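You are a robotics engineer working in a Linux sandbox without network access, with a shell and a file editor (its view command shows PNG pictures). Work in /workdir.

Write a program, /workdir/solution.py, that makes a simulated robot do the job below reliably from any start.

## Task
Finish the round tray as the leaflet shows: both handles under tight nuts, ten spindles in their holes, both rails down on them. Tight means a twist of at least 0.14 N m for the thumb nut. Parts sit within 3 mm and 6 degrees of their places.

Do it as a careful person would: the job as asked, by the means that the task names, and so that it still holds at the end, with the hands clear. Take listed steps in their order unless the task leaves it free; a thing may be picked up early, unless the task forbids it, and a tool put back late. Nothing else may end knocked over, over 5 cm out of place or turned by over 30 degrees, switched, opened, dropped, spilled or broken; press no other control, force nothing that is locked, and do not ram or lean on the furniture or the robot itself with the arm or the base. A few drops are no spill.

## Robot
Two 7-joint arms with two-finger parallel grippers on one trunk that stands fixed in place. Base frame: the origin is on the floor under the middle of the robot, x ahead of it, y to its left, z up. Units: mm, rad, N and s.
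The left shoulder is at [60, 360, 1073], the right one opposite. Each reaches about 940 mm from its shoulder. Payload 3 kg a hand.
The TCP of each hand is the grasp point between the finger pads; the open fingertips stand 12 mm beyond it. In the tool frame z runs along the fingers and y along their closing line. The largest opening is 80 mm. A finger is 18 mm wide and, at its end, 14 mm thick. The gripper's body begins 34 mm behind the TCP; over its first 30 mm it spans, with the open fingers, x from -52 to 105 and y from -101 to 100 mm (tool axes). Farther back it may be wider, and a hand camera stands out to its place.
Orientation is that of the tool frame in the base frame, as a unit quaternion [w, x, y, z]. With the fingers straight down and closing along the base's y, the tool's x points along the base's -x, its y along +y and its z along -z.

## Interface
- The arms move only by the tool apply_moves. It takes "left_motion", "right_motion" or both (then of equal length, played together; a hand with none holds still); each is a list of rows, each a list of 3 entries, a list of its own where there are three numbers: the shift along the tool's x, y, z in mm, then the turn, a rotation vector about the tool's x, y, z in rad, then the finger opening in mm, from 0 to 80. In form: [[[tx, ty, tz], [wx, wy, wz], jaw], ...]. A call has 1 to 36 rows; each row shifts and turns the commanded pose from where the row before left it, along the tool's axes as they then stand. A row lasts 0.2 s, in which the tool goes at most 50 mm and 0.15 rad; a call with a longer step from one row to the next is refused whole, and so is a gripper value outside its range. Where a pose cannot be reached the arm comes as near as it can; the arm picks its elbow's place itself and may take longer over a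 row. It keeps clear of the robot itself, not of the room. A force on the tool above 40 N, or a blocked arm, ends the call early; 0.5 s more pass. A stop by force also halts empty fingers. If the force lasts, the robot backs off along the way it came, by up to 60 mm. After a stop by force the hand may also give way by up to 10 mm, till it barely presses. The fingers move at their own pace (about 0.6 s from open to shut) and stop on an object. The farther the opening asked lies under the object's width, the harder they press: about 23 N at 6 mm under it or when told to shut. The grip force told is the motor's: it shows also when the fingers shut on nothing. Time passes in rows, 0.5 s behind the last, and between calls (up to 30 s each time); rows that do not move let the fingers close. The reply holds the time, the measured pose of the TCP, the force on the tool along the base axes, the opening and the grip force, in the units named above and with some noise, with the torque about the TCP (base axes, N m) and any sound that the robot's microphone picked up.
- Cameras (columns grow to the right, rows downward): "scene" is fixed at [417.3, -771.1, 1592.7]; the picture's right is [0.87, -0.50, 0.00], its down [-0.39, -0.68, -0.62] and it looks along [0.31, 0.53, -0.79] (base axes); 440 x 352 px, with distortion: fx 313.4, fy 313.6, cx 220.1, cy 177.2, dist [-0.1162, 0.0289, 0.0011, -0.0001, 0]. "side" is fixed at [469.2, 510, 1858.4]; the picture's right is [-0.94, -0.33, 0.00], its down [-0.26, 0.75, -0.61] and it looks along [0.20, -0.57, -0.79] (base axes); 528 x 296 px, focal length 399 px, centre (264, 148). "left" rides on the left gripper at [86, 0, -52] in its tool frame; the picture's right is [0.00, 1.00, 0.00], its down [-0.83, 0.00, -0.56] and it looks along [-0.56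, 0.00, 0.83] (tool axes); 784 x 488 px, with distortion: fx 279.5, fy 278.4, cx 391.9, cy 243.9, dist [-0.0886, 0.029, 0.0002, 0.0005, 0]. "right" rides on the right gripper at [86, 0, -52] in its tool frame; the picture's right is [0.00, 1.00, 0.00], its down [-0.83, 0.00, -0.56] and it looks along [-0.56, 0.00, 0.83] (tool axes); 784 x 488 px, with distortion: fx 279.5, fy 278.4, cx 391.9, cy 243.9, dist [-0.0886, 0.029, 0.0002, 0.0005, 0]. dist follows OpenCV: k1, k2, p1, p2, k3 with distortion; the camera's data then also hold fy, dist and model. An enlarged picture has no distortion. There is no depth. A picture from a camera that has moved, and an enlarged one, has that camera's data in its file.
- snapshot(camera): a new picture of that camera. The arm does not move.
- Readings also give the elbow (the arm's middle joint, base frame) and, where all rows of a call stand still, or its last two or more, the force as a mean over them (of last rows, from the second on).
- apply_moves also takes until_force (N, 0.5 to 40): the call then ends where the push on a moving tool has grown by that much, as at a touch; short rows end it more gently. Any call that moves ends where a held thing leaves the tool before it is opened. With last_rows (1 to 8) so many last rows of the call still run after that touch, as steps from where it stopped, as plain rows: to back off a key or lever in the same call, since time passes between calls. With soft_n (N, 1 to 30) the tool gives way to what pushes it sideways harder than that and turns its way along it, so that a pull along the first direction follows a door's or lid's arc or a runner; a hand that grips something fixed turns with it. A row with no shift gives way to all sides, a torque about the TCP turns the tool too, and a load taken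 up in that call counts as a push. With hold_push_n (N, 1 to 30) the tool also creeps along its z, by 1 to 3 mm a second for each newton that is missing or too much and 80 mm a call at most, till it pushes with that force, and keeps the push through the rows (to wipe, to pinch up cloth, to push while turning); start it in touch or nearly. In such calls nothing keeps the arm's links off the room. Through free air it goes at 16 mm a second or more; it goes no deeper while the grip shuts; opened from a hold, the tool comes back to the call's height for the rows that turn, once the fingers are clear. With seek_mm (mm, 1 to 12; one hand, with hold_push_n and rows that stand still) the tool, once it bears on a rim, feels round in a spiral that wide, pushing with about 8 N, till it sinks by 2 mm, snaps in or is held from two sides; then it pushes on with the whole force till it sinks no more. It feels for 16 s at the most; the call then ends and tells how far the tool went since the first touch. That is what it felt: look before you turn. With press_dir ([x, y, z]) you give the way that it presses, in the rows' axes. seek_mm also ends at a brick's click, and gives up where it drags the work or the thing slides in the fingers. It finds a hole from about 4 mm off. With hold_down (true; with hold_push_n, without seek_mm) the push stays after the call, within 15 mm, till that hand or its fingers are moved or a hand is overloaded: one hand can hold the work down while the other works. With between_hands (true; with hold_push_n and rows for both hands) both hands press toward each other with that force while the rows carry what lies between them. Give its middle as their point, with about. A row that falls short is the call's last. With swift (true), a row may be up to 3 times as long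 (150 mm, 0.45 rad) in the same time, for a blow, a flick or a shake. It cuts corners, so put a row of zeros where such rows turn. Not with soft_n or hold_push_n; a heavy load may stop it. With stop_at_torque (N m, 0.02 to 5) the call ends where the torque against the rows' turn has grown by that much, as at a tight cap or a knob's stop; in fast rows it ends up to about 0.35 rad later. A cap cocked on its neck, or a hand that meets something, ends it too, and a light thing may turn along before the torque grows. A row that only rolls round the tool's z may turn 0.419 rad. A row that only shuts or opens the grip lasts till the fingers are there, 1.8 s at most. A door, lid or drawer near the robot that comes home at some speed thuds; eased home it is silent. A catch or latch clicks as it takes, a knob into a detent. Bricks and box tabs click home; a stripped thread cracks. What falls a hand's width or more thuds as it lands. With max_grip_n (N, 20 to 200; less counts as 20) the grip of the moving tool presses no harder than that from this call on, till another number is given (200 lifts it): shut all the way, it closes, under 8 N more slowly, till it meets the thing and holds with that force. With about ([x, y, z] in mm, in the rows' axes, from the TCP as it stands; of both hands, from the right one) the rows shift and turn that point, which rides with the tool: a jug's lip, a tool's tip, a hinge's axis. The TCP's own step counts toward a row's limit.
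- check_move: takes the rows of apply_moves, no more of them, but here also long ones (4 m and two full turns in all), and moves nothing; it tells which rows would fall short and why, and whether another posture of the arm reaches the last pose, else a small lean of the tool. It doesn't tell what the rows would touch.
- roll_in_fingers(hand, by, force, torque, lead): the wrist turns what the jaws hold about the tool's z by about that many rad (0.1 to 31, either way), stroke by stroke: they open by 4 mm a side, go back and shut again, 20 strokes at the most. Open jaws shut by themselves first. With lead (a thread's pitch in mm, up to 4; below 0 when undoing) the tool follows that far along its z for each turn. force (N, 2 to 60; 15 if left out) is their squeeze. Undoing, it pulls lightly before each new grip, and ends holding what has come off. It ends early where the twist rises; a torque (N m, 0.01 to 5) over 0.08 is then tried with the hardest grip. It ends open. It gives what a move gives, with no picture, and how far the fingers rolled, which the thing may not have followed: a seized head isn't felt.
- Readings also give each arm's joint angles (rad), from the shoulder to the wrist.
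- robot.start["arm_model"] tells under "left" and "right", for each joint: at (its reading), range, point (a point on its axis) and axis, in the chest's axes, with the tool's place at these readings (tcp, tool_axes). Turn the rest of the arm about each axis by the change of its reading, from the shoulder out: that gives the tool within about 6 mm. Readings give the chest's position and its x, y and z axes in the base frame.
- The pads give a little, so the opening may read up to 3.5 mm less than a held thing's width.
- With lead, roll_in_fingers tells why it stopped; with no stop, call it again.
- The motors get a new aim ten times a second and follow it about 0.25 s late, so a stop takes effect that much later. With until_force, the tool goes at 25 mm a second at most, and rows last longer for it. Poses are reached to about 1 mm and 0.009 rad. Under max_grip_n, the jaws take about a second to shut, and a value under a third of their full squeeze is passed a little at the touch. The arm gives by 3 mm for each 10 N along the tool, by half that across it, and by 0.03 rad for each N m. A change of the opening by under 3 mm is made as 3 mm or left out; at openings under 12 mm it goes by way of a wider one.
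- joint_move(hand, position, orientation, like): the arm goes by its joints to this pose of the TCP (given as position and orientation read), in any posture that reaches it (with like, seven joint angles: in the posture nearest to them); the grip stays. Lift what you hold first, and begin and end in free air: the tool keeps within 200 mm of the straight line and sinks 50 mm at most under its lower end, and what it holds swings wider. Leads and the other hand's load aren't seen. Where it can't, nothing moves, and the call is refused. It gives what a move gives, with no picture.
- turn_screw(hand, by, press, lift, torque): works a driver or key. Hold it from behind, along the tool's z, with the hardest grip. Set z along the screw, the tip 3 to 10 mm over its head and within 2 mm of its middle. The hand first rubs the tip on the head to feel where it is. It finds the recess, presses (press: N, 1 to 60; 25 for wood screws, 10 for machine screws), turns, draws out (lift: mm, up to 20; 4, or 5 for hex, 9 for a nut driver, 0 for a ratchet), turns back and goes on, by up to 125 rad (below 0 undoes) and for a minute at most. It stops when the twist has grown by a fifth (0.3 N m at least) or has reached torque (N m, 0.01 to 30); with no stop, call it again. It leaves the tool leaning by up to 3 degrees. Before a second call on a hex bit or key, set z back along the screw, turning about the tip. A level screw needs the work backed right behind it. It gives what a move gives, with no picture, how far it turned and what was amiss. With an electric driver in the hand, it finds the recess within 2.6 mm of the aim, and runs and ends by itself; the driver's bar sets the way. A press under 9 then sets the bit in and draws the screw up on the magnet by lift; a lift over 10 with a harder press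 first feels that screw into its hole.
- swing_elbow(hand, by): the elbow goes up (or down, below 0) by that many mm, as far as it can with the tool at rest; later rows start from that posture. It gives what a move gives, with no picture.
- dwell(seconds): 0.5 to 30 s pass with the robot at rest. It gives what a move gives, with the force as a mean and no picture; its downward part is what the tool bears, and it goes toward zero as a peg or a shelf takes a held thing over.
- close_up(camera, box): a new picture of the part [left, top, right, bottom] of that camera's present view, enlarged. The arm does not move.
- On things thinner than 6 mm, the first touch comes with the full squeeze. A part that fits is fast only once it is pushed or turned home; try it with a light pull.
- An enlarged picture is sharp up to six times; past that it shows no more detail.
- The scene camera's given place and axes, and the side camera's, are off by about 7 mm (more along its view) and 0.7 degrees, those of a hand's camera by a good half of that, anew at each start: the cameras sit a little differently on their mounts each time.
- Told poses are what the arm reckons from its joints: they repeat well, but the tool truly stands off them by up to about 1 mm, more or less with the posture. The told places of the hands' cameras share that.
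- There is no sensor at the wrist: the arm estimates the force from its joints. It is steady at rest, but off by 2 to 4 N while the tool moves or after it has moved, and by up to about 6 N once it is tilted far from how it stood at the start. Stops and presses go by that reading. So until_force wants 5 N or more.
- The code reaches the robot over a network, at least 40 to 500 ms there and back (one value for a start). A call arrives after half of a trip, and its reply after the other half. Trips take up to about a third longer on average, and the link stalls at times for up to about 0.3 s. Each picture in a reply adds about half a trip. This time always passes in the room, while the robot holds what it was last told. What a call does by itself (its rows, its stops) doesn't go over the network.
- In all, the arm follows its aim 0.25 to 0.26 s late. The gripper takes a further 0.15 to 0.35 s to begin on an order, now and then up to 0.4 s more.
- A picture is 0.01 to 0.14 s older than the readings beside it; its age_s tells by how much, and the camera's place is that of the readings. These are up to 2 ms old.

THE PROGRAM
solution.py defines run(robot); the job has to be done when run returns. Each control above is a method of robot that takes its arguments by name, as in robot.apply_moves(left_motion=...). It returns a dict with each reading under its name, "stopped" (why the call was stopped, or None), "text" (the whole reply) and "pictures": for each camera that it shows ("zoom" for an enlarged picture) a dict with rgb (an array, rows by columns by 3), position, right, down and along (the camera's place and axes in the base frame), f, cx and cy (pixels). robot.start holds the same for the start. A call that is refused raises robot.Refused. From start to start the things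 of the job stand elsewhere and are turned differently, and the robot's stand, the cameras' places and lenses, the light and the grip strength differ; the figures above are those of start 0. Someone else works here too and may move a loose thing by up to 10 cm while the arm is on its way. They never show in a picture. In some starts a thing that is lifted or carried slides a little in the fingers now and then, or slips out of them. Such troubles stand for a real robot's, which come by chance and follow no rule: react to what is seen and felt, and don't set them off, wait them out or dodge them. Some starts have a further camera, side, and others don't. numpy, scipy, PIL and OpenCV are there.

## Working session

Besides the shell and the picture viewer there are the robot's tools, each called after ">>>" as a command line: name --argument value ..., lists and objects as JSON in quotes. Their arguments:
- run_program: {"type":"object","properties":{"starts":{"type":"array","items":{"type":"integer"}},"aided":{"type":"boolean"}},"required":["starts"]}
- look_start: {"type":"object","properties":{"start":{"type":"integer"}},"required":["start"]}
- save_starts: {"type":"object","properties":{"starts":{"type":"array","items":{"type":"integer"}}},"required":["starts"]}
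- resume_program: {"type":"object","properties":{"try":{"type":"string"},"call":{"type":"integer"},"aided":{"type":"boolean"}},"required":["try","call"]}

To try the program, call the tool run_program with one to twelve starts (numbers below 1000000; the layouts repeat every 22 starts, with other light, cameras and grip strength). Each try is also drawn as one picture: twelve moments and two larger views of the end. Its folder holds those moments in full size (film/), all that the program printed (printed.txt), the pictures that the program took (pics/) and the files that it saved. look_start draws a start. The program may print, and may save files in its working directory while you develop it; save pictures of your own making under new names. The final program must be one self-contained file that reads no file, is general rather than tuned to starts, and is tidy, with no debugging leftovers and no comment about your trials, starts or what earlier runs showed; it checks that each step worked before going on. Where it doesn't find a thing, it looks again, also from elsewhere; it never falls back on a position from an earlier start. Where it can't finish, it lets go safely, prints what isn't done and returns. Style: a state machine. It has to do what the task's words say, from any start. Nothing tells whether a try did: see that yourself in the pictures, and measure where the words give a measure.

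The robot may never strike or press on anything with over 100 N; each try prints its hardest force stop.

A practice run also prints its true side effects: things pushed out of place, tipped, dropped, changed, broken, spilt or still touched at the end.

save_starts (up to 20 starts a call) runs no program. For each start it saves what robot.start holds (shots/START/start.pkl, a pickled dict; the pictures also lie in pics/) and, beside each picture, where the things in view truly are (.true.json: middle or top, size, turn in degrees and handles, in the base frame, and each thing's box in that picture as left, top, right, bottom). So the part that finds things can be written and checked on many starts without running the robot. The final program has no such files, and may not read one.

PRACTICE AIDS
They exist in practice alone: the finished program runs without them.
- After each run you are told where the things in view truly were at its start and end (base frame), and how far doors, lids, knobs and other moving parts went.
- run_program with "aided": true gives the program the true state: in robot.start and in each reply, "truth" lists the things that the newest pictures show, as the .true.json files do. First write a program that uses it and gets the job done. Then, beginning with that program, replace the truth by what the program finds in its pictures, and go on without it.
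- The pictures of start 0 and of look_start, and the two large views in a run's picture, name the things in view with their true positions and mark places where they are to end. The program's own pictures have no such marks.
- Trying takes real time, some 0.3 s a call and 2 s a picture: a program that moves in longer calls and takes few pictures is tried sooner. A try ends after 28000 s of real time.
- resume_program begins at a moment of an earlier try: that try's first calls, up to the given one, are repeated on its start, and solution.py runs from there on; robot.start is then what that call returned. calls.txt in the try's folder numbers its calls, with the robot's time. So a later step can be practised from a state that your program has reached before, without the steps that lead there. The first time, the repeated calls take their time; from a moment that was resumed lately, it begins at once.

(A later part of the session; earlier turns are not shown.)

```bash
cd /workdir/dev; cat src/1_geometry.py src/2_vision.py
```

```text
"""Finishes the round tray in the leaflet's order: handles, nuts, far spindles and rail, near spindles and rail.

The right arm does the work and sees with its hand camera; the left arm keeps out of the way.
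Poses are 4 x 4 matrices in the base frame unless said otherwise. Units are mm, rad and N.
"""
from dataclasses import dataclass
from enum import Enum, auto
from functools import cache
from itertools import islice, product

import cv2
import numpy as np
from numpy.linalg import inv, norm
from scipy.spatial.transform import Rotation

# ---------------------------------------------------------------- geometry

SHOULDER = np.array([60.0, -360.0, 1073.0])
FINGERS_DOWN = np.diag([-1.0, 1.0, -1.0])
UP = np.array([0.0, 0.0, 1.0])


def turn(vector):
    return Rotation.from_rotvec(vector).as_matrix()


def pose(rotation, position=(0, 0, 0)):
    out = np.eye(4)
    out[:3, :3], out[:3, 3] = rotation, position
    return out


def flat(x, y, z, yaw=0.0):
    return pose(turn([0, 0, yaw]), (x, y, z))


def nudge(six):
    """The pose given by a shift and a rotation vector."""
    return pose(turn(six[3:]), six[:3])


def offset(start, end):
    """The shift and the rotation vector that lead from one pose to another, in the axes of the first."""
    step = inv(start) @ end
    return np.concatenate([step[:3, 3], Rotation.from_matrix(step[:3, :3]).as_rotvec()])


def carry(frame, points):
    return np.asarray(points, float) @ frame[:3, :3].T + frame[:3, 3]


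def raised(frame, height):
    return flat(0, 0, height) @ frame


def swung(frame, vector, point):
    """The pose, turned by a rotation vector about a point."""
    return pose(turn(vector), point) @ flat(*-point) @ frame


def tilt(frame):
    return np.arccos(np.clip(frame[2, 2], -1, 1))


def heading(frame):
    return np.arctan2(frame[1, 0], frame[0, 0])


def bearing(point):
    """The direction in which a point lies from the right shoulder."""
    return np.arctan2(point[1] - SHOULDER[1], point[0] - SHOULDER[0])


def tool_at(position, yaw, lean=(0, 0)):
    """Fingers down, turned by yaw, then leaning so that they point along the level vector lean."""
    return pose(turn([lean[1], -lean[0], 0]) @ turn([0, 0, yaw]) @ FINGERS_DOWN, position)


def yaw_and_lean(tool):
    """The inverse of tool_at, with the yaw counted so that the wrist need not pass its stop."""
    along = tool[:3, 2]
    level = max(np.hypot(along[0], along[1]), 1e-9)
    lean = along[:2] / level * np.arctan2(level, -along[2])
    yaw = heading(turn([-lean[1], lean[0], 0]) @ tool[:3, :3] @ FINGERS_DOWN)
    stop = bearing(tool[:3, 3]) - 2.3
    return stop + (yaw - stop) % (2 * np.pi), lean


def between(start, end, step):
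    """The poses of the tool on the straight way from one to another, a row apart."""
    first, last = (np.hstack([frame[:3, 3], *yaw_and_lean(frame)]) for frame in (start, end))
    way = last - first
    count = int(np.ceil(max(norm(way[:3]) / step, (abs(way[3]) + norm(way[4:])) / 0.13, 1) - 1e-6))
    return [tool_at(at[:3], at[3], at[4:]) for at in np.linspace(first, last, count + 1)[1:]]


def backed(tool, distance):
    """The tool, drawn back as steeply as it can be without moving along its closing line."""
    way = UP - tool[2, 1] * tool[:3, 1]
    return flat(*distance * way / norm(way)) @ tool


def ring(radius, z=0.0, count=32, centre=(0, 0)):
    angles = np.arange(count) * 2 * np.pi / count
    return np.column_stack([centre[0] + radius * np.cos(angles), centre[1] + radius * np.sin(angles),
                            np.full(count, float(z))])


def block(xs, ys, zs):
    return np.array(list(product(xs, ys, zs)), float)


# ---------------------------------------------------------------- seeing

CAMERA = pose(turn([0, -np.arcsin(0.5626), 0]) @ turn([0, 0, np.pi / 2]), (86.5, 0, -52.15))


class Shape:
    """Convex solids and level rims. Each has a tone: the mix of red, green and blue that falls at its outline.

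    A solid with no tone only hides what is behind it."""

    def __init__(self, solids=(), rims=()):
        self.solids, self.rims = list(solids), list(rims)

    def clouds(self, where):
        return [carry(where, cloud) for cloud, _ in self.solids]


def finger_clouds(opening):
    """The gripper's body and its fingers as convex solids in the tool's axes."""
    half, clouds = opening / 2, [block((-20, 21), (-80, 0, 80), (-33, -50))]
    for side in (1, -1):
        clouds.append(block((-10, 10), (side * (half - 0.3), side * (half + 15)), (-11, 11.5)))
        clouds.append(np.vstack([block((-10, 10), (side * (half + 6), side * (half + 16)), (-8,)),
                                 block((-12, 12), (side * (half + 12), side * (half + 28)), (-28, -45))]))
    return clouds


class View:
    """A picture of the hand camera. The mount tells how the camera truly sits, against its told place."""

    def __init__(self, picture, mount, opening):
        u, _, vt = np.linalg.svd(np.column_stack([picture[axis] for axis in ('right', 'down', 'along')]))
        self.told = pose(u @ vt, picture['position'])
        self.tool = self.told @ inv(CAMERA)
        self.focal = np.array([picture['f'], picture.get('fy', picture['f'])])
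        self.centre = np.array([picture['cx'], picture['cy']])
        self.dist = np.array(picture.get('dist', np.zeros(5)), float)
        self.rgb = np.asarray(picture['rgb'], np.float32)
        self.fingers = [carry(self.tool, cloud) for cloud in finger_clouds(opening)]
        self.remount(mount)

    def remount(self, mount):
        self.mount = mount
        self.inward = inv(self.told @ nudge(mount))

    def depth(self, points):
        return carry(self.inward, points)[..., 2]

    def project(self, points):
        inside = carry(self.inward, points)
        x, y = (np.clip(inside[..., k] / np.maximum(inside[..., 2], 1.0), -8, 8) for k in (0, 1))
        k1, k2, p1, p2, k3 = self.dist
        r2 = np.minimum(x * x + y * y, 4.0)
        gain = 1 + r2 * (k1 + r2 * (k2 + r2 * k3))
        bent = np.stack([x * gain + 2 * p1 * x * y + p2 * (r2 + 2 * x * x),
                         y * gain + 2 * p2 * x * y + p1 * (r2 + 2 * y * y)], -1)
        return bent * self.focal + self.centre

    def project_each(self, clouds):
        return np.split(self.project(np.vstack(clouds)), np.cumsum(list(map(len, clouds)))[:-1]) if clouds else []

    def clear_of(self, clouds, margin):
        """A mask that is 1 where none of the convex clouds shows, nor the picture's border."""
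        mask = np.zeros(self.rgb.shape[:2], np.uint8)
        mask[3:-3, 3:-3] = 1
        for pixels in self.project_each(clouds):
            cv2.fillConvexPoly(mask, cv2.convexHull((pixels * 16).astype(np.int32)), 0, shift=4)
        return cv2.erode(mask, np.ones((2 * margin + 1,) * 2, np.uint8))


def sample(image, pixels, way=cv2.INTER_LINEAR):
    pixels = np.atleast_2d(pixels[..., 0]).astype(np.float32), np.atleast_2d(pixels[..., 1]).astype(np.float32)
    return cv2.remap(image, *pixels, way, borderMode=cv2.BORDER_CONSTANT)


def lit(mask, pixels):
    return sample(mask, pixels, cv2.INTER_NEAREST)[0] > 0 if len(pixels) else np.zeros(0, bool)


def outline(view, shape, where, spacing=4.0):
    """The points of a shape that lie on its outline in a view, with the outline's normals and tones there."""
    clouds, pieces = shape.clouds(where), []
    beside = view.clear_of(clouds, 0)
    for (cloud, tone), pixels in zip(shape.solids, view.project_each(clouds)):
        if tone is None:
            continue
        order = cv2.convexHull(pixels.astype(np.float32), returnPoints=False).ravel()
        sides = pixels[np.roll(order, -1)] - pixels[order]
        lengths = np.maximum(norm(sides, axis=1), 1e-9)
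        ends = np.cumsum(lengths)
        marks = np.arange(spacing / 2, min(ends[-1], 4000), spacing)
        side = np.searchsorted(ends, marks)
        share = ((ends[side] - marks) / lengths[side])[:, None]
        points = cloud[order[side]] * share + cloud[np.roll(order, -1)[side]] * (1 - share)
        normals = sides[side, ::-1] * (1, -1) / lengths[side, None]
        outside = pixels[order[side]] + sides[side] * (1 - share) + 1.5 * normals
        pieces.append((points, normals, tone, lit(beside, outside)))
    if shape.rims:
        level = shape.rims[0][0][0, 2]
        bare = view.clear_of([c for (own, _), c in zip(shape.solids, clouds) if own[:, 2].min() > level - 0.5], 1)
    for loop, tone in shape.rims:
        pixels = view.project(carry(where, loop))
        along = np.roll(pixels, -1, 0) - np.roll(pixels, 1, 0)
        normals = along[:, ::-1] * (1, -1) / np.maximum(norm(along, axis=1), 1e-9)[:, None]
        pieces.append((loop, normals * np.sign(((pixels - pixels.mean(0)) * normals).sum()), tone, lit(bare, pixels)))
    return [np.vstack(column) for column in zip(*[(points[keep], normals[keep], np.tile(tone, (keep.sum(), 1)))
                                                  for points, normals, tone, keep in pieces])]


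def edges(view, pixels, normals, tones, reach):
    """How far along each normal the edge lies at which the tone falls, and whether there is one."""
    step = max(0.4, reach / 16)
    half = int(np.ceil(reach / step)) + 3
    offsets = np.arange(-half, half + 1) * step
    across = normals[:, ::-1] * (1, -1)
    lines = pixels[:, None] + offsets[None, :, None] * normals[:, None]
    last = np.array(view.rgb.shape[1::-1]) - 2.5
    colour = sum(sample(view.rgb, np.clip(lines + shift * across[:, None], 1.5, last), cv2.INTER_CUBIC)
                 for shift in (-1, 0, 1)) / 3
    level = (colour * tones[:, None]).sum(2)
    fall = (level[:, :-4] + level[:, 1:-3] - level[:, 3:-1] - level[:, 4:]) / (6 * step)
    offsets = offsets[2:-2]
    peak = (fall[:, 1:-1] >= fall[:, :-2]) & (fall[:, 1:-1] > fall[:, 2:])
    merit = peak * fall[:, 1:-1] * (1 - 0.5 * (offsets[1:-1] / (reach + step)) ** 2)
    best, rows = merit.argmax(1) + 1, np.arange(len(pixels))
    before, top, after = (fall[rows, best + k] for k in (-1, 0, 1))
    between = np.clip(0.5 * (before - after) / np.minimum(before - 2 * top + after, -1e-6), -1, 1)
    return offsets[best] + step * between, merit.max(1) > 0.6 + 0.012 * colour.mean(2).max(1)


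def fit(views, shape, guess, spread, reach=3.0, hiders=(), about=None, play=None):
    """Moves the guess till the shape's outline lies on the edges, which are sought within reach mm at first.

    The spread tells how far it may shift along and turn about the axes of the pose about (else: level axes).
    With play, the views' mount is moved too. Returns the pose and the share of the outline that is borne out."""
    about = flat(*guess[:3, 3]) if about is None else about
    local = inv(about) @ guess
    spread = np.maximum(np.concatenate([spread, () if play is None else play]), 1e-6)
    change, share, mount = np.zeros(len(spread)), 0.0, views[0].mount
    masks = [view.clear_of([*view.fingers, *hiders], 2) for view in views]

    def placed(values):
        if play is not None:
            for view in views:
                view.remount(mount + values[6:])
        return about @ nudge(values[:6]) @ local

    def misses(values):
        where = placed(values)
        return np.concatenate([(view.project(carry(where, points)) * normals).sum(1) - edge
                               for view, points, normals, edge in seen])

    for span in [*np.geomspace(reach, 0.6, 6), 0.6]:
        where, seen, found, width = placed(change), [], [], []
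        for view, mask in zip(views, masks):
            points, normals, tones = outline(view, shape, where)
            pixels, depths = view.project(carry(where, points)), view.depth(carry(where, points))
            keep = lit(mask, pixels) & (depths > 20)
            if keep.sum() >= 6:
                band = max(span * view.focal[0] / np.median(depths[keep]), 1.5)
                offsets, clear = edges(view, pixels[keep], normals[keep], tones[keep], band)
                seen.append((view, points[keep], normals[keep], (pixels * normals).sum(1)[keep] + offsets))
                found.append(clear)
                width.append(np.full(len(clear), band))
        if not seen:
            return guess, 0.0
        found, width, miss = np.concatenate(found), np.concatenate(width), misses(change)
        slope = np.column_stack([(misses(change + 1e-4 * unit) - miss) / 1e-4 for unit in np.eye(len(change))])
        step = np.zeros(len(change))
        for softness in (1.0, 0.5, 0.3, 0.3):
            weight = found / (1 + ((miss + slope @ step) / (softness * width)) ** 2) ** 2 / (0.8 * width) ** 2
            step = np.linalg.solve(slope.T @ (slope * weight[:, None]) + np.diag(spread ** -2.0),
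                                   -slope.T @ (weight * miss) - change / spread ** 2)
        change = change + step
        share = float(np.mean(found & (abs(miss + slope @ step) < 0.6 * width)))
    return placed(change), share


class Cuts:
    """Level cuts through the room round a point, each telling how much the views show of a tint there.

    Where a known solid shows, the tint counts half."""

    def __init__(self, views, tint, middle, half, pitch, known=()):
        self.pitch, self.made = pitch, {}
        steps = np.arange(-half, half + pitch, pitch)
        self.grid = np.stack(np.meshgrid(middle[0] + steps, middle[1] + steps, indexing='ij'), -1)
        self.sources = [(view, np.float32(tint(view.rgb) * (1 + view.clear_of(known, 1)) / 2),
                         view.clear_of(view.fingers, 3)) for view in views]

    def cut(self, z):
        z = 2 * round(z / 2)
        if z not in self.made:
            points = np.dstack([self.grid, np.full(self.grid.shape[:2], z)])
            total, weights = 0.0, 0.0
            for view, image, mask in self.sources:
                pixels, rays = view.project(points), points - view.told[:3, 3]
                steep = np.clip(-rays[..., 2] / norm(rays, axis=-1) - 0.45, 0, 0.3)
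                weight = sample(mask, pixels, cv2.INTER_NEAREST) * steep
                total, weights = total + weight * sample(image, pixels), weights + weight
            self.made[z] = (total / np.maximum(weights, 0.15)).astype(np.float32)
        return self.made[z]

    def mean_at(self, points):
        """For each place of the grid, the mean tint at these points, whose x and y count from that place."""
        size, total = len(self.grid), np.zeros(self.grid.shape[:2], np.float32)
        for x, y, z in points:
            i, j = round(x / self.pitch), round(y / self.pitch)
            total[max(-i, 0):size - max(i, 0), max(-j, 0):size - max(j, 0)] += \
                self.cut(z)[max(i, 0):size - max(-i, 0), max(j, 0):size - max(-j, 0)]
        return total / len(points)

    def shows(self, points):
        """The mean tint at these points."""
        cells = np.clip(((points[:, :2] - self.grid[0, 0]) / self.pitch).round().astype(int), 0, len(self.grid) - 1)
        return np.mean([self.cut(z)[i, j] for z, (i, j) in zip(points[:, 2], cells)])

    def matches(self, stencils, least, apart):
        """The places where a stencil fits, best first. A stencil is a pose, points within it and points round it."""
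        best, which = np.zeros(self.grid.shape[:2], np.float32), np.zeros(self.grid.shape[:2], int)
        for index, (frame, within, around) in enumerate(stencils):
            score = self.mean_at(carry(frame, within)) - self.mean_at(carry(frame, around))
            which[score > best] = index
            best = np.maximum(best, score)
        smooth = cv2.GaussianBlur(best, (0, 0), 1.5) * (best > least)
        while smooth.any():
            spot = np.unravel_index(smooth.argmax(), best.shape)
            yield flat(*self.grid[spot], 0) @ stencils[which[spot]][0], best[spot]
            smooth[norm(self.grid - self.grid[spot], axis=-1) < apart] = 0
```

```bash
cd /workdir/dev; cat src/3_parts.py src/4_arm.py
```

```text
# ---------------------------------------------------------------- the kit

DARK, PALE = (-0.33, -0.34, -0.33), (0.33, 0.34, 0.33)
TEAL, BRASS, PIN = (-1.0, 0.4, 0.0), (0.35, 0.0, -1.0), (0.6, 0.0, -1.0)

# The tray's own frame lies in the middle of its top, with x toward the far row of holes.
TRAY_RADIUS, TRAY_HEIGHT, HOLE_RING, STUD_HEIGHT = 160.0, 39.5, 143.0, 16.0
ROW = np.radians([-40, -20, 0, 20, 40])
HOLES = [(side * HOLE_RING * np.cos(angle), side * HOLE_RING * np.sin(angle)) for side in (1, -1) for angle in ROW]
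HOLE = ring(4.25, 0, 24)
TRAY_EDGE = [(ring(TRAY_RADIUS, 0, 200), PALE)]


def turned(profile, tone):
    return [(np.vstack([ring(*lower), ring(*upper)]), tone) for lower, upper in zip(profile, profile[1:])]


def spindle_shape(held):
    """About its middle, along z. Where it rests, its lower pin is in a hole and its upper one hardly shows."""
    def both_ends(profile, upper, lower):
        return turned(profile, upper), turned([(r, -z) for r, z in profile], lower)

    head, foot = both_ends([(8, 0), (7.7, 4.6), (5.0, 10.2), (8, 12), (8, 17)], TEAL, TEAL)
    upper_pin, lower_pin = both_ends([(4, 17), (4, 26.4), (2.85, 28)], PIN if held else None, None)
    return Shape(head + foot + upper_pin + (lower_pin if held else []))


def handle_shape():
    """From the middle between its feet, along x."""
    solids = [(np.vstack([ring(10.9, z, 32, (side * x, 0)) for z in (0, 2.5) for x in (36, 59)]), DARK)
              for side in (1, -1)]
    path = [(34, 2.5, 0)] + [(15 + 19 * np.cos(a), 14.3 + 19 * np.sin(a), a) for a in np.linspace(0, np.pi / 2, 5)]
    path += [(-x, z, np.pi - a) for x, z, a in path[::-1]]
    hoops = [carry(pose(turn([0, -a, 0]), (x, 0, z)), ring(5, 0, 16)) for x, z, a in path]
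    solids += [(np.vstack(pair), DARK) for pair in zip(hoops, hoops[1:])]
    return Shape(solids, [(ring(3.75, 2.5, 24, (side * 58, 0)), PALE) for side in (1, -1)])


def rail_shape():
    """From under its middle hole, with x out of the bend."""
    def at(angle, radius=HOLE_RING):
        return radius * np.cos(angle) - HOLE_RING, radius * np.sin(angle)

    angles = np.radians(np.linspace(-42, 42, 17))
    cuts = [np.array([(*at(a, HOLE_RING + w), z) for w in (-9.9, 9.9) for z in (0.7, 13.3)]) for a in angles]
    solids = [(np.vstack(pair), DARK) for pair in zip(cuts, cuts[1:])]
    solids += [(np.vstack([ring(9.9, z, 32, at(a)) for z in (0.7, 13.3)]), DARK) for a in angles[[0, -1]]]
    return Shape(solids, [(ring(4.7, 13.5, 24, at(a)), DARK) for a in ROW])


def nut_shape():
    """From its underside, along z."""
    return Shape(turned([(7.3, 0), (7, 2), (7, 4.5), (10.2, 7.5), (10.2, 17.3), (7, 20), (1, 21)], BRASS))


def ramp(value, low, high):
    return np.clip((value - low) / (high - low), 0, 1)


def ratio(rgb, upper, lower):
    return np.log((rgb[..., upper] + 8) / (rgb[..., lower] + 8))


def white(rgb):
    return rgb[..., 2] / 255


def dark(rgb):
    green = cv2.GaussianBlur(rgb[..., 1], (0, 0), 1) + 1
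    return ramp(green / cv2.morphologyEx(green, cv2.MORPH_CLOSE, np.ones((61, 61))), 0.8, 0.45)


def teal(rgb):
    return ramp(ratio(rgb, 1, 0), 0.0, 0.25) * ramp(ratio(rgb, 2, 1), -0.4, -0.25)


def brass(rgb):
    yellow = cv2.GaussianBlur(np.minimum(ratio(rgb, 0, 2), ratio(rgb, 1, 2)), (0, 0), 1)
    yellower = ramp(cv2.morphologyEx(yellow, cv2.MORPH_TOPHAT, np.ones((61, 61))), 0.2, 0.5)
    return cv2.morphologyEx(yellower, cv2.MORPH_CLOSE, np.ones((9, 9)))


def every(degrees, span=360):
    return np.radians(np.arange(0, span, degrees))


@dataclass(eq=False)
class Grip:
    tool: np.ndarray        # in the part's axes
    width: float            # the opening that is read when it holds
    jaw: float              # the opening with which the part is approached and let go
    dislike: float


def pinches(middle, pitches, width, jaw, dislike=0.0, pad=(0, 0)):
    """Grips that pitch about the closing line of a tool's pose, and hold with that point (x, z) of the pads."""
    return [Grip(middle @ nudge([0, 0, 0, 0, pitch, 0]) @ flat(-pad[0], 0, -pad[1]), width, jaw, dislike)
            for pitch in pitches]


def flush(middle, width, jaw):
    """Grips with either edge of the pads, for a part that has come to rest against something."""
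    return [grip for side in (5.5, -5.5) for grip in pinches(middle, [0], width, jaw, 3.0, pad=(side, 9.5))]


def slanting(height, width, jaw):
    """Grips across a lying part at a slant, for where the hand has no room square to it."""
    across = tool_at((0, 0, height), 0) @ nudge([0, 0, 0, 0, np.pi / 2, 0])
    return [grip for slant in (0.35, -0.35, 0.7, -0.7) for grip in pinches(
        across @ flat(0, 0, 0, slant), (0, 0.3, -0.3), width, jaw + 18 * abs(slant), 4 + 4 * abs(slant), pad=(0, 9.5))]


@dataclass(eq=False)
class Kind:
    name: str
    shape: Shape            # as it shows where it rests
    held: Shape             # as it shows in the air
    tint: object            # tells for each pixel how like the part's colour it is
    sure: float             # the share of its outline that must be borne out
    rest: tuple             # how it is laid out: a pose, the turns that differ, and the levels over the table
    tumbles: list           # the same for the ways in which it may lie after a fall
    apart: float            # the least distance between two of them
    alike: list             # the turns that leave it the same
    grips: list             # those for taking it as it is laid out
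    rescues: list           # those for taking it after a fall
    stances: list           # the tilts at which it may be set down, each with a slack
    entry: float            # how far over its seat it first meets it
    wobble: tuple           # how far it is apt to shift in the fingers, ahead and down, and to roll and pitch

    def __post_init__(self):
        self.clouds = [cloud for cloud, tone in self.shape.solids if tone is not None]
        self.within = np.array([cloud.mean(0) for cloud in self.clouds])

    def middle(self, where):
        points = np.vstack(self.held.clouds(where))
        return (points.min(0) + points.max(0)) / 2

    def bottom(self, where):
        return np.vstack(self.held.clouds(where))[:, 2].min()

    def stencils(self, rest, turns, levels):
        """For each turn and level: its pose, the middles of its solids, and points close round its footprint."""
        footprint = np.full((300, 300), 255, np.uint8)
        for cloud in self.clouds:
            corners = (carry(rest, cloud)[:, :2] + 150).round().astype(np.int32)
            cv2.fillConvexPoly(footprint, cv2.convexHull(corners), 0)
        grown = (cv2.distanceTransform(footprint, cv2.DIST_L2, 5) < 6).astype(np.uint8)
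        border = cv2.findContours(grown, cv2.RETR_EXTERNAL, cv2.CHAIN_APPROX_NONE)[0][0][:, 0] - 150.0
        border = border[::max(len(border) // 20, 8)]
        middles = carry(rest, self.within)
        nearest = norm(border[:, None] - middles[None, :, :2], axis=2).argmin(1)
        around = carry(inv(rest), np.column_stack([border, middles[nearest, 2]]))
        return [(flat(0, 0, level, yaw) @ rest, self.within, around) for level in levels for yaw in turns]


def tipped(about_x, about_y, height):
    return pose(turn([about_x, about_y, 0]), (0, 0, height))


BOARD, HOLDER = 9.0, 21.0
LEVELS, ANY_LEVEL = (0.0, BOARD, HOLDER, TRAY_HEIGHT), np.arange(0, 55, 7)
ROUND = [flat(0, 0, 0, yaw) for yaw in every(15)]
NUT_WIDTH, NUT_JAW = 19.3, 31.0
SLIGHT, STEEP = sorted(np.arange(-11, 12) * 0.06, key=abs), np.arange(-22, 23) * 0.08
ENDWISE, ACROSS = tipped(np.pi / 2, 0, 0), np.pi / 2 + np.arange(-3, 4) * 0.15

HANDLE = Kind(
    'handle', handle_shape(), handle_shape(), dark, sure=0.72, apart=25, entry=15,
    wobble=(1, 0.3, 0.04, 0.03), rest=(flat(0, 0, 0), every(5, 180), LEVELS),
    tumbles=[(lying, every(8), ANY_LEVEL)
             for lying in (flat(0, 0, 0), tipped(0, 0.45, 20), tipped(0.6, 0, 6), tipped(1.75, 0, 10.9))],
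    alike=[flat(0, 0, 0), flat(0, 0, 0, np.pi)],
    grips=pinches(tool_at((0, 0, 26.5), 0), SLIGHT, 9.4, 26),
    rescues=pinches(tool_at((0, 0, 19), np.pi / 2), STEEP[abs(STEEP) > 0.7], 77, 80, pad=(-5.5, 7.8))
    + [grip for roll in STEEP[::2]
       for grip in pinches(tool_at((0, 0, 33.3), 0, (0, roll)), (0, -0.3, 0.3), 9.4, 20, pad=(0, 10))],
    stances=[(0, 0.45), (1.75, 0.2)])
NUT = Kind(
    'nut', nut_shape(), nut_shape(), brass, sure=0.65, apart=18, entry=4.8, wobble=(1, 0.3, 0.005, 0.015),
    rest=(flat(0, 0, 0), [0], LEVELS),
    tumbles=[(flat(0, 0, 0), [0], LEVELS), (tipped(np.pi, 0, 21), [0], LEVELS),
             (tipped(np.pi / 2, 0, 10.2), every(30), LEVELS)],
    alike=ROUND,
    grips=pinches(tool_at((0, 0, 17), 0), SLIGHT, NUT_WIDTH, NUT_JAW),
    rescues=pinches(tool_at((0, 0, 14), 0), STEEP, NUT_WIDTH, NUT_JAW, pad=(-3, 8))
    + pinches(tool_at((0, 0, 12), 0), ACROSS, NUT_WIDTH, 27, 2.0, pad=(0, 9.5))
    + pinches(tool_at((0, 0, 9.5), 0), np.pi + np.arange(-6, 7) * 0.15, NUT_WIDTH, 27, 2.0, pad=(0, 9.5))
    + pinches(raised(ENDWISE, 10.5), [0], 20.3, NUT_JAW, pad=(0, 8)) + flush(raised(ENDWISE, 10.5), 20.3, 28)
    + flush(tool_at((0, 0, 14), 0), NUT_WIDTH, 27) + flush(flat(0, 0, 9.5), NUT_WIDTH, 27) + slanting(10.5, 21, 24),
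    stances=[(0, 0.27), (np.pi / 2, 0.25), (np.pi, 0.1)])
SPINDLE = Kind(
    'spindle', spindle_shape(False), spindle_shape(True), teal, sure=0.75, apart=15, entry=11,
    wobble=(2.5, 2.5, 0.005, 0.06), rest=(flat(0, 0, 17), [0], [HOLDER]),
    tumbles=[(flat(0, 0, 17), [0], ANY_LEVEL), (tipped(np.pi / 2, 0, 8), every(15, 180), ANY_LEVEL)],
    alike=ROUND + [alike @ tipped(np.pi, 0, 0) for alike in ROUND],
    grips=pinches(tool_at((0, 0, 12), 0), SLIGHT, 15.1, 28),
    rescues=pinches(tool_at((0, 0, 10), 0), STEEP, 15.1, 28, pad=(-5.5, 7.8))
    + [grip for z in (0, 14) for grip in pinches(tool_at((0, 0, z), 0), ACROSS, 15.1, 24, 2.0, pad=(0, 9.5))]
    + pinches(ENDWISE, [0], 55.3, 66, 2.0, pad=(0, 7.8)) + flush(ENDWISE, 55.3, 64) + slanting(0, 16, 24),
    stances=[(np.pi / 2, 0.06)])
RAIL_GRIPS = [grip for a, side in product(np.radians([0, -10, 10, -20, 20]), (1, -1)) for grip in pinches(
    tool_at((HOLE_RING * (np.cos(a) - 1), HOLE_RING * np.sin(a), 15.5), a + side * np.pi / 2),
    SLIGHT, 20.2, 32, 2 * abs(a))]
RAIL = Kind(
    'rail', rail_shape(), rail_shape(), dark, sure=0.76, apart=22, entry=11, wobble=(1, 0.3, 0.007, 0.03),
    rest=(flat(0, 0, 0), every(4), LEVELS),
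    tumbles=[(flat(0, 0, 0), every(6), np.arange(0, 92, 7))],
    alike=[flat(0, 0, 0)], grips=RAIL_GRIPS, rescues=[], stances=[(0, 0.06)])
KINDS = (HANDLE, NUT, SPINDLE, RAIL)

NUT_SET_ON, NUT_DOWN, PITCH, NUT_TWIST = 10.0, 4.0, 1.0, 0.145


@dataclass(eq=False)
class Part:
    kind: Kind
    pose: np.ndarray

    @property
    def at(self):
        return self.pose[:3, 3]


@dataclass(eq=False)
class Seat:
    name: str
    kind: Kind
    place: np.ndarray       # in the tray's frame
    filled: bool = False
    done: bool = False
    tries: int = 0
    bias: float = None      # by how much the camera overrates the height of its nut


def board_under(points, margins, height):
    """Points on the top of an oblong board that stands out by two margins round some things, the long way first."""
    middle, size, degrees = cv2.minAreaRect(np.float32(points)[:, :2].copy())
    halves = np.array(size) / 2 + (margins if size[0] > size[1] else margins[::-1])
    top = block(*(np.linspace(-half, half, int(half / 2.5)) for half in halves), [height])
    return carry(flat(*middle, 0, np.radians(degrees)), top)


def leaflet():
    """The seats in the order in which the leaflet fills them."""
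    sides = (('left', 122), ('right', -122))
    seats = [Seat(f'{side} handle', HANDLE, flat(0, y, 0)) for side, y in sides]
    seats += [Seat(f'{row} {side} nut', NUT, flat(x, y, NUT_SET_ON))
              for row, x in (('near', -58), ('far', 58)) for side, y in sides]
    for row, holes, yaw in (('far', HOLES[:5], 0), ('near', HOLES[5:], np.pi)):
        seats += [Seat(f'{row} spindle {k + 1}', SPINDLE, flat(*hole, 17)) for k, hole in enumerate(holes)]
        seats.append(Seat(f'{row} rail', RAIL, flat(*holes[2], 34, yaw)))
    return seats


# ---------------------------------------------------------------- the arm

class Arm:
    """One arm. It keeps track of the commanded pose and turns goals into rows."""

    def __init__(self, robot, side):
        self.robot, self.side, self.jaw = robot, side, 80.0
        self.read(robot.start)

    def read(self, reply, aim=None):
        w, x, y, z = reply[self.side + '_orientation']
        self.tool = pose(Rotation.from_quat([x, y, z, w]).as_matrix(), reply[self.side + '_position'])
        self.width = reply[self.side + '_width']
        self.stopped = reply['stopped']
        self.astray = aim is not None and (bool(self.stopped) or norm(offset(aim, self.tool)[:3]) > 4)
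        self.aim = self.tool if aim is None or self.astray else aim @ nudge(0.4 * offset(aim, self.tool))

    def play(self, steps, jaws, **guard):
        """Plays steps (shift and turn) with their openings, one a row. Tells whether the arm got to the end."""
        for first in range(0, len(steps), 36):
            rows, aim = [], self.aim
            for step, jaw in zip(steps[first:first + 36], jaws[first:]):
                rows.append([step[:3].tolist(), step[3:].tolist(), float(jaw)])
                aim = aim @ nudge(step)
            self.jaw = rows[-1][2]
            self.read(self.robot.apply_moves(**{self.side + '_motion': rows}, **guard), aim)
            if self.astray:
                return False
        return True

    def move(self, *goals, step=30.0, jaw=None, rest=0, **guard):
        """Goes to the goals one after the other, along straight lines, and then rests for so many rows."""
        steps, aim = [], self.aim
        for goal in goals:
            for waypoint in between(aim, goal, step):
                exact = offset(aim, waypoint)
                steps.append(np.concatenate([exact[:3].round(1), exact[3:].round(3)]))
                aim = aim @ nudge(steps[-1])
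        steps += [np.zeros(6)] * rest
        return self.play(steps, [self.jaw if jaw is None else jaw] * len(steps), **guard)

    def set_jaw(self, jaw, **guard):
        return self.move(jaw=jaw, rest=2, **guard)


# ---------------------------------------------------------------- choosing how to hold

FINGERTIPS, FINGERS = 13.0, slice(6)


@cache
def hand_boxes(jaw):
    """The hand in the tool's axes, as the low and the high corners of boxes."""
    half = jaw / 2
    finger = [((-9.5, half, -11), (9.5, half + 14.5, FINGERTIPS)), ((-11, half + 5, -18), (11, half + 22, -11)),
              ((-12, half + 5, -34), (12, half + 26, -18))]
    other = [((x0, -y1, z0), (x1, -y0, z1)) for (x0, y0, z0), (x1, y1, z1) in finger]
    body, back = ((-20, -105, -112), (20, 105, -34)), ((-52, -18, -100), (-20, 18, -45))
    camera, wrist = ((20, -15, -100), (105, 15, -49)), ((-48, -90, -260), (48, 90, -105))
    return np.array([*finger, *other, body, back, camera, wrist], float)


def lowest(tool, jaw, boxes=slice(None)):
    """The height of the hand's lowest point."""
    return tool[2, 3] + (hand_boxes(jaw)[boxes] * tool[2, :3]).min(1).sum(1).min()


def stretch(tool):
    """How far the arm is stretched, from the shoulder to the wrist."""
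    way = tool[:3, 3] - 207 * tool[:3, 2] - SHOULDER
    along = way @ tool[:3, 2]
    return np.hypot(along, norm(way - along * tool[:3, 2]) - 88)


def strain(tool):
    """How awkward a pose is for the arm: endless where it is out of reach."""
    length = stretch(tool)
    if length > 706 or tool[2, 2] > -np.cos(1.0):
        return np.inf
    yaw, lean = yaw_and_lean(tool)
    roll = yaw - bearing(tool[:3, 3])
    if not -1.9 < roll < 3.55:
        return np.inf
    return 4 * norm(lean) + 3 * min(tool[2, 0], 0) ** 2 + 0.05 * abs(roll - 1.5) + 0.06 * max(length - 694, 0)


def crowding(tool, jaw, obstacles, target):
    """How close the hand comes to the obstacles on its way down, and how much they hide the target."""
    boxes = hand_boxes(jaw)
    points = carry(inv(tool), np.vstack([obstacles[obstacles[:, 2] > tool[2, 3] - 70 + rise] - rise * UP
                                         for rise in (0, 15, 30, 50)]))[:, None]
    gap = norm(np.maximum(np.maximum(boxes[:, 0] - points, points - boxes[:, 1]), 0), axis=2).min(initial=50)
    if gap < 1.5:
        return np.inf
    sight = carry(raised(tool, 20), CAMERA[:3, 3]) - target
    along = (obstacles - target) @ sight / norm(sight)
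    beside = norm(np.cross(obstacles - target, sight / norm(sight)), axis=1)[along > 12].min(initial=50)
    return 0.025 * max(11 - gap, 0) ** 2 + 0.1 * max(12 - beside, 0)


@dataclass(eq=False)
class Plan:
    cost: float = np.inf
    grip: Grip = None
    start: np.ndarray = None    # the part's pose, as the grip counts it
    seat: Seat = None           # the seat that it goes to, if any
    goal: np.ndarray = None     # its turn in that seat, or else the pose in which it is set down


class Planner:
    """Chooses how to take a part and where to bring it. It shuns the poses in which the tool has missed."""

    def __init__(self, part, obstacles, table, misses, push):
        self.part, self.kind, self.floor = part, part.kind, part.kind.bottom(part.pose)
        self.obstacles, self.table, self.misses, self.push = obstacles, table, misses, push

    def round_about(self, point, floor):
        """The obstacles near a point, without the floor right under it."""
        distances = norm(self.obstacles - point, axis=1)
        return self.obstacles[(distances < 220) & ((self.obstacles[:, 2] > floor + 3) | (distances > 55))]

    def best(self, poses, grip, near, floor, push=0.0, bound=np.inf):
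        """The cost and the index of that pose of the part which suits a grip best."""
        options = [(strain(flat(push, 0, 0) @ tool), index, tool)
                   for index, tool in enumerate(where @ grip.tool for where in poses)
                   if lowest(tool, grip.jaw, FINGERS) > floor + 1.5 and lowest(tool, grip.jaw) > self.table + 1.5]
        best = bound, None
        for cost, index, tool in sorted(options):
            if cost < best[0]:
                misses = sum(norm((tool - miss)[:3] * (1, 1, 1, 0.03)) < 0.7 for miss in self.misses)
                cost += crowding(tool, grip.jaw, near, carry(tool, (0, 0, 10))) + (4 * misses if misses < 3 else np.inf)
                best = (cost, index) if cost < best[0] else best
        return best

    def taking(self, grip):
        starts = [self.part.pose @ alike for alike in self.kind.alike]
        cost, index = self.best(starts, grip, self.round_about(self.part.at, self.floor), self.floor, self.push)
        return Plan() if index is None else Plan(cost + grip.dislike, grip, starts[index])

    def holding(self):
        """The best plan that only takes hold."""
        return min(map(self.taking, self.kind.grips), key=lambda plan: plan.cost)

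    def seating(self, grips, tray, seats):
        """The best plan that ends in one of the seats."""
        best = Plan()
        for grip in grips:
            lean = np.pi - tilt(grip.tool)
            plan = self.taking(grip) if lean < 1 and 4 * lean + grip.dislike < best.cost else Plan()
            for seat in seats if plan.cost < best.cost else ():
                goals = [tray @ seat.place @ alike for alike in self.kind.alike]
                near = self.round_about(goals[0][:3, 3], -np.inf)
                cost, index = self.best(goals, grip, near, self.table, bound=best.cost - plan.cost)
                if index is not None:
                    best = Plan(plan.cost + cost, grip, plan.start, seat, self.kind.alike[index])
        return best

    def staging(self, spots):
        """The best plan that sets the part down on one of the spots, the earlier the better, upright if it can."""
        best = Plan()
        plans = sorted(map(self.taking, self.kind.grips + self.kind.rescues), key=lambda plan: plan.cost)
        for rank, spot in enumerate(spots):
            near = self.round_about(spot, spot[2])
            standing = near[near[:, 2] > spot[2] + 3, :2]
            for plan in plans:
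                for dislike, stance in self.stances(plan.grip) if plan.cost < best.cost else ():
                    spare = best.cost - plan.cost - dislike - rank
                    goals = [flat(*spot, yaw) @ stance for yaw in every(30) if spare > 0]
                    goals = [goal for goal in goals if self.suits(goal, standing)]
                    cost, index = self.best(goals, plan.grip, near, spot[2], bound=spare)
                    if index is not None:
                        best = Plan(plan.cost + dislike + rank + cost, plan.grip, plan.start, None, goals[index])
        return best

    def stances(self, grip):
        """The poses, over the origin, in which the part can be let go, each after how much that is disliked."""
        for lean, (angle, slack) in product(np.arange(-12, 13) * 0.08, self.kind.stances):
            where = tool_at((0, 0, 0), 0, (lean, 0)) @ inv(grip.tool)
            if abs(tilt(where) - angle) < slack:
                foot = np.array([*self.kind.middle(where)[:2], self.kind.bottom(where)])
                yield 10 * angle + 6 * abs(tilt(where) - angle), flat(*-foot) @ where

    def suits(self, goal, standing):
        """Whether the part has room in this pose. If it lies, its top must face the robot, or it can't be raised."""
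        return ((abs(goal[2, 2]) > 0.7 or goal[0, 2] < -0.9)
                and norm(standing[:, None] - carry(goal, self.kind.within)[:, :2], axis=2).min(initial=50) > 24)
```

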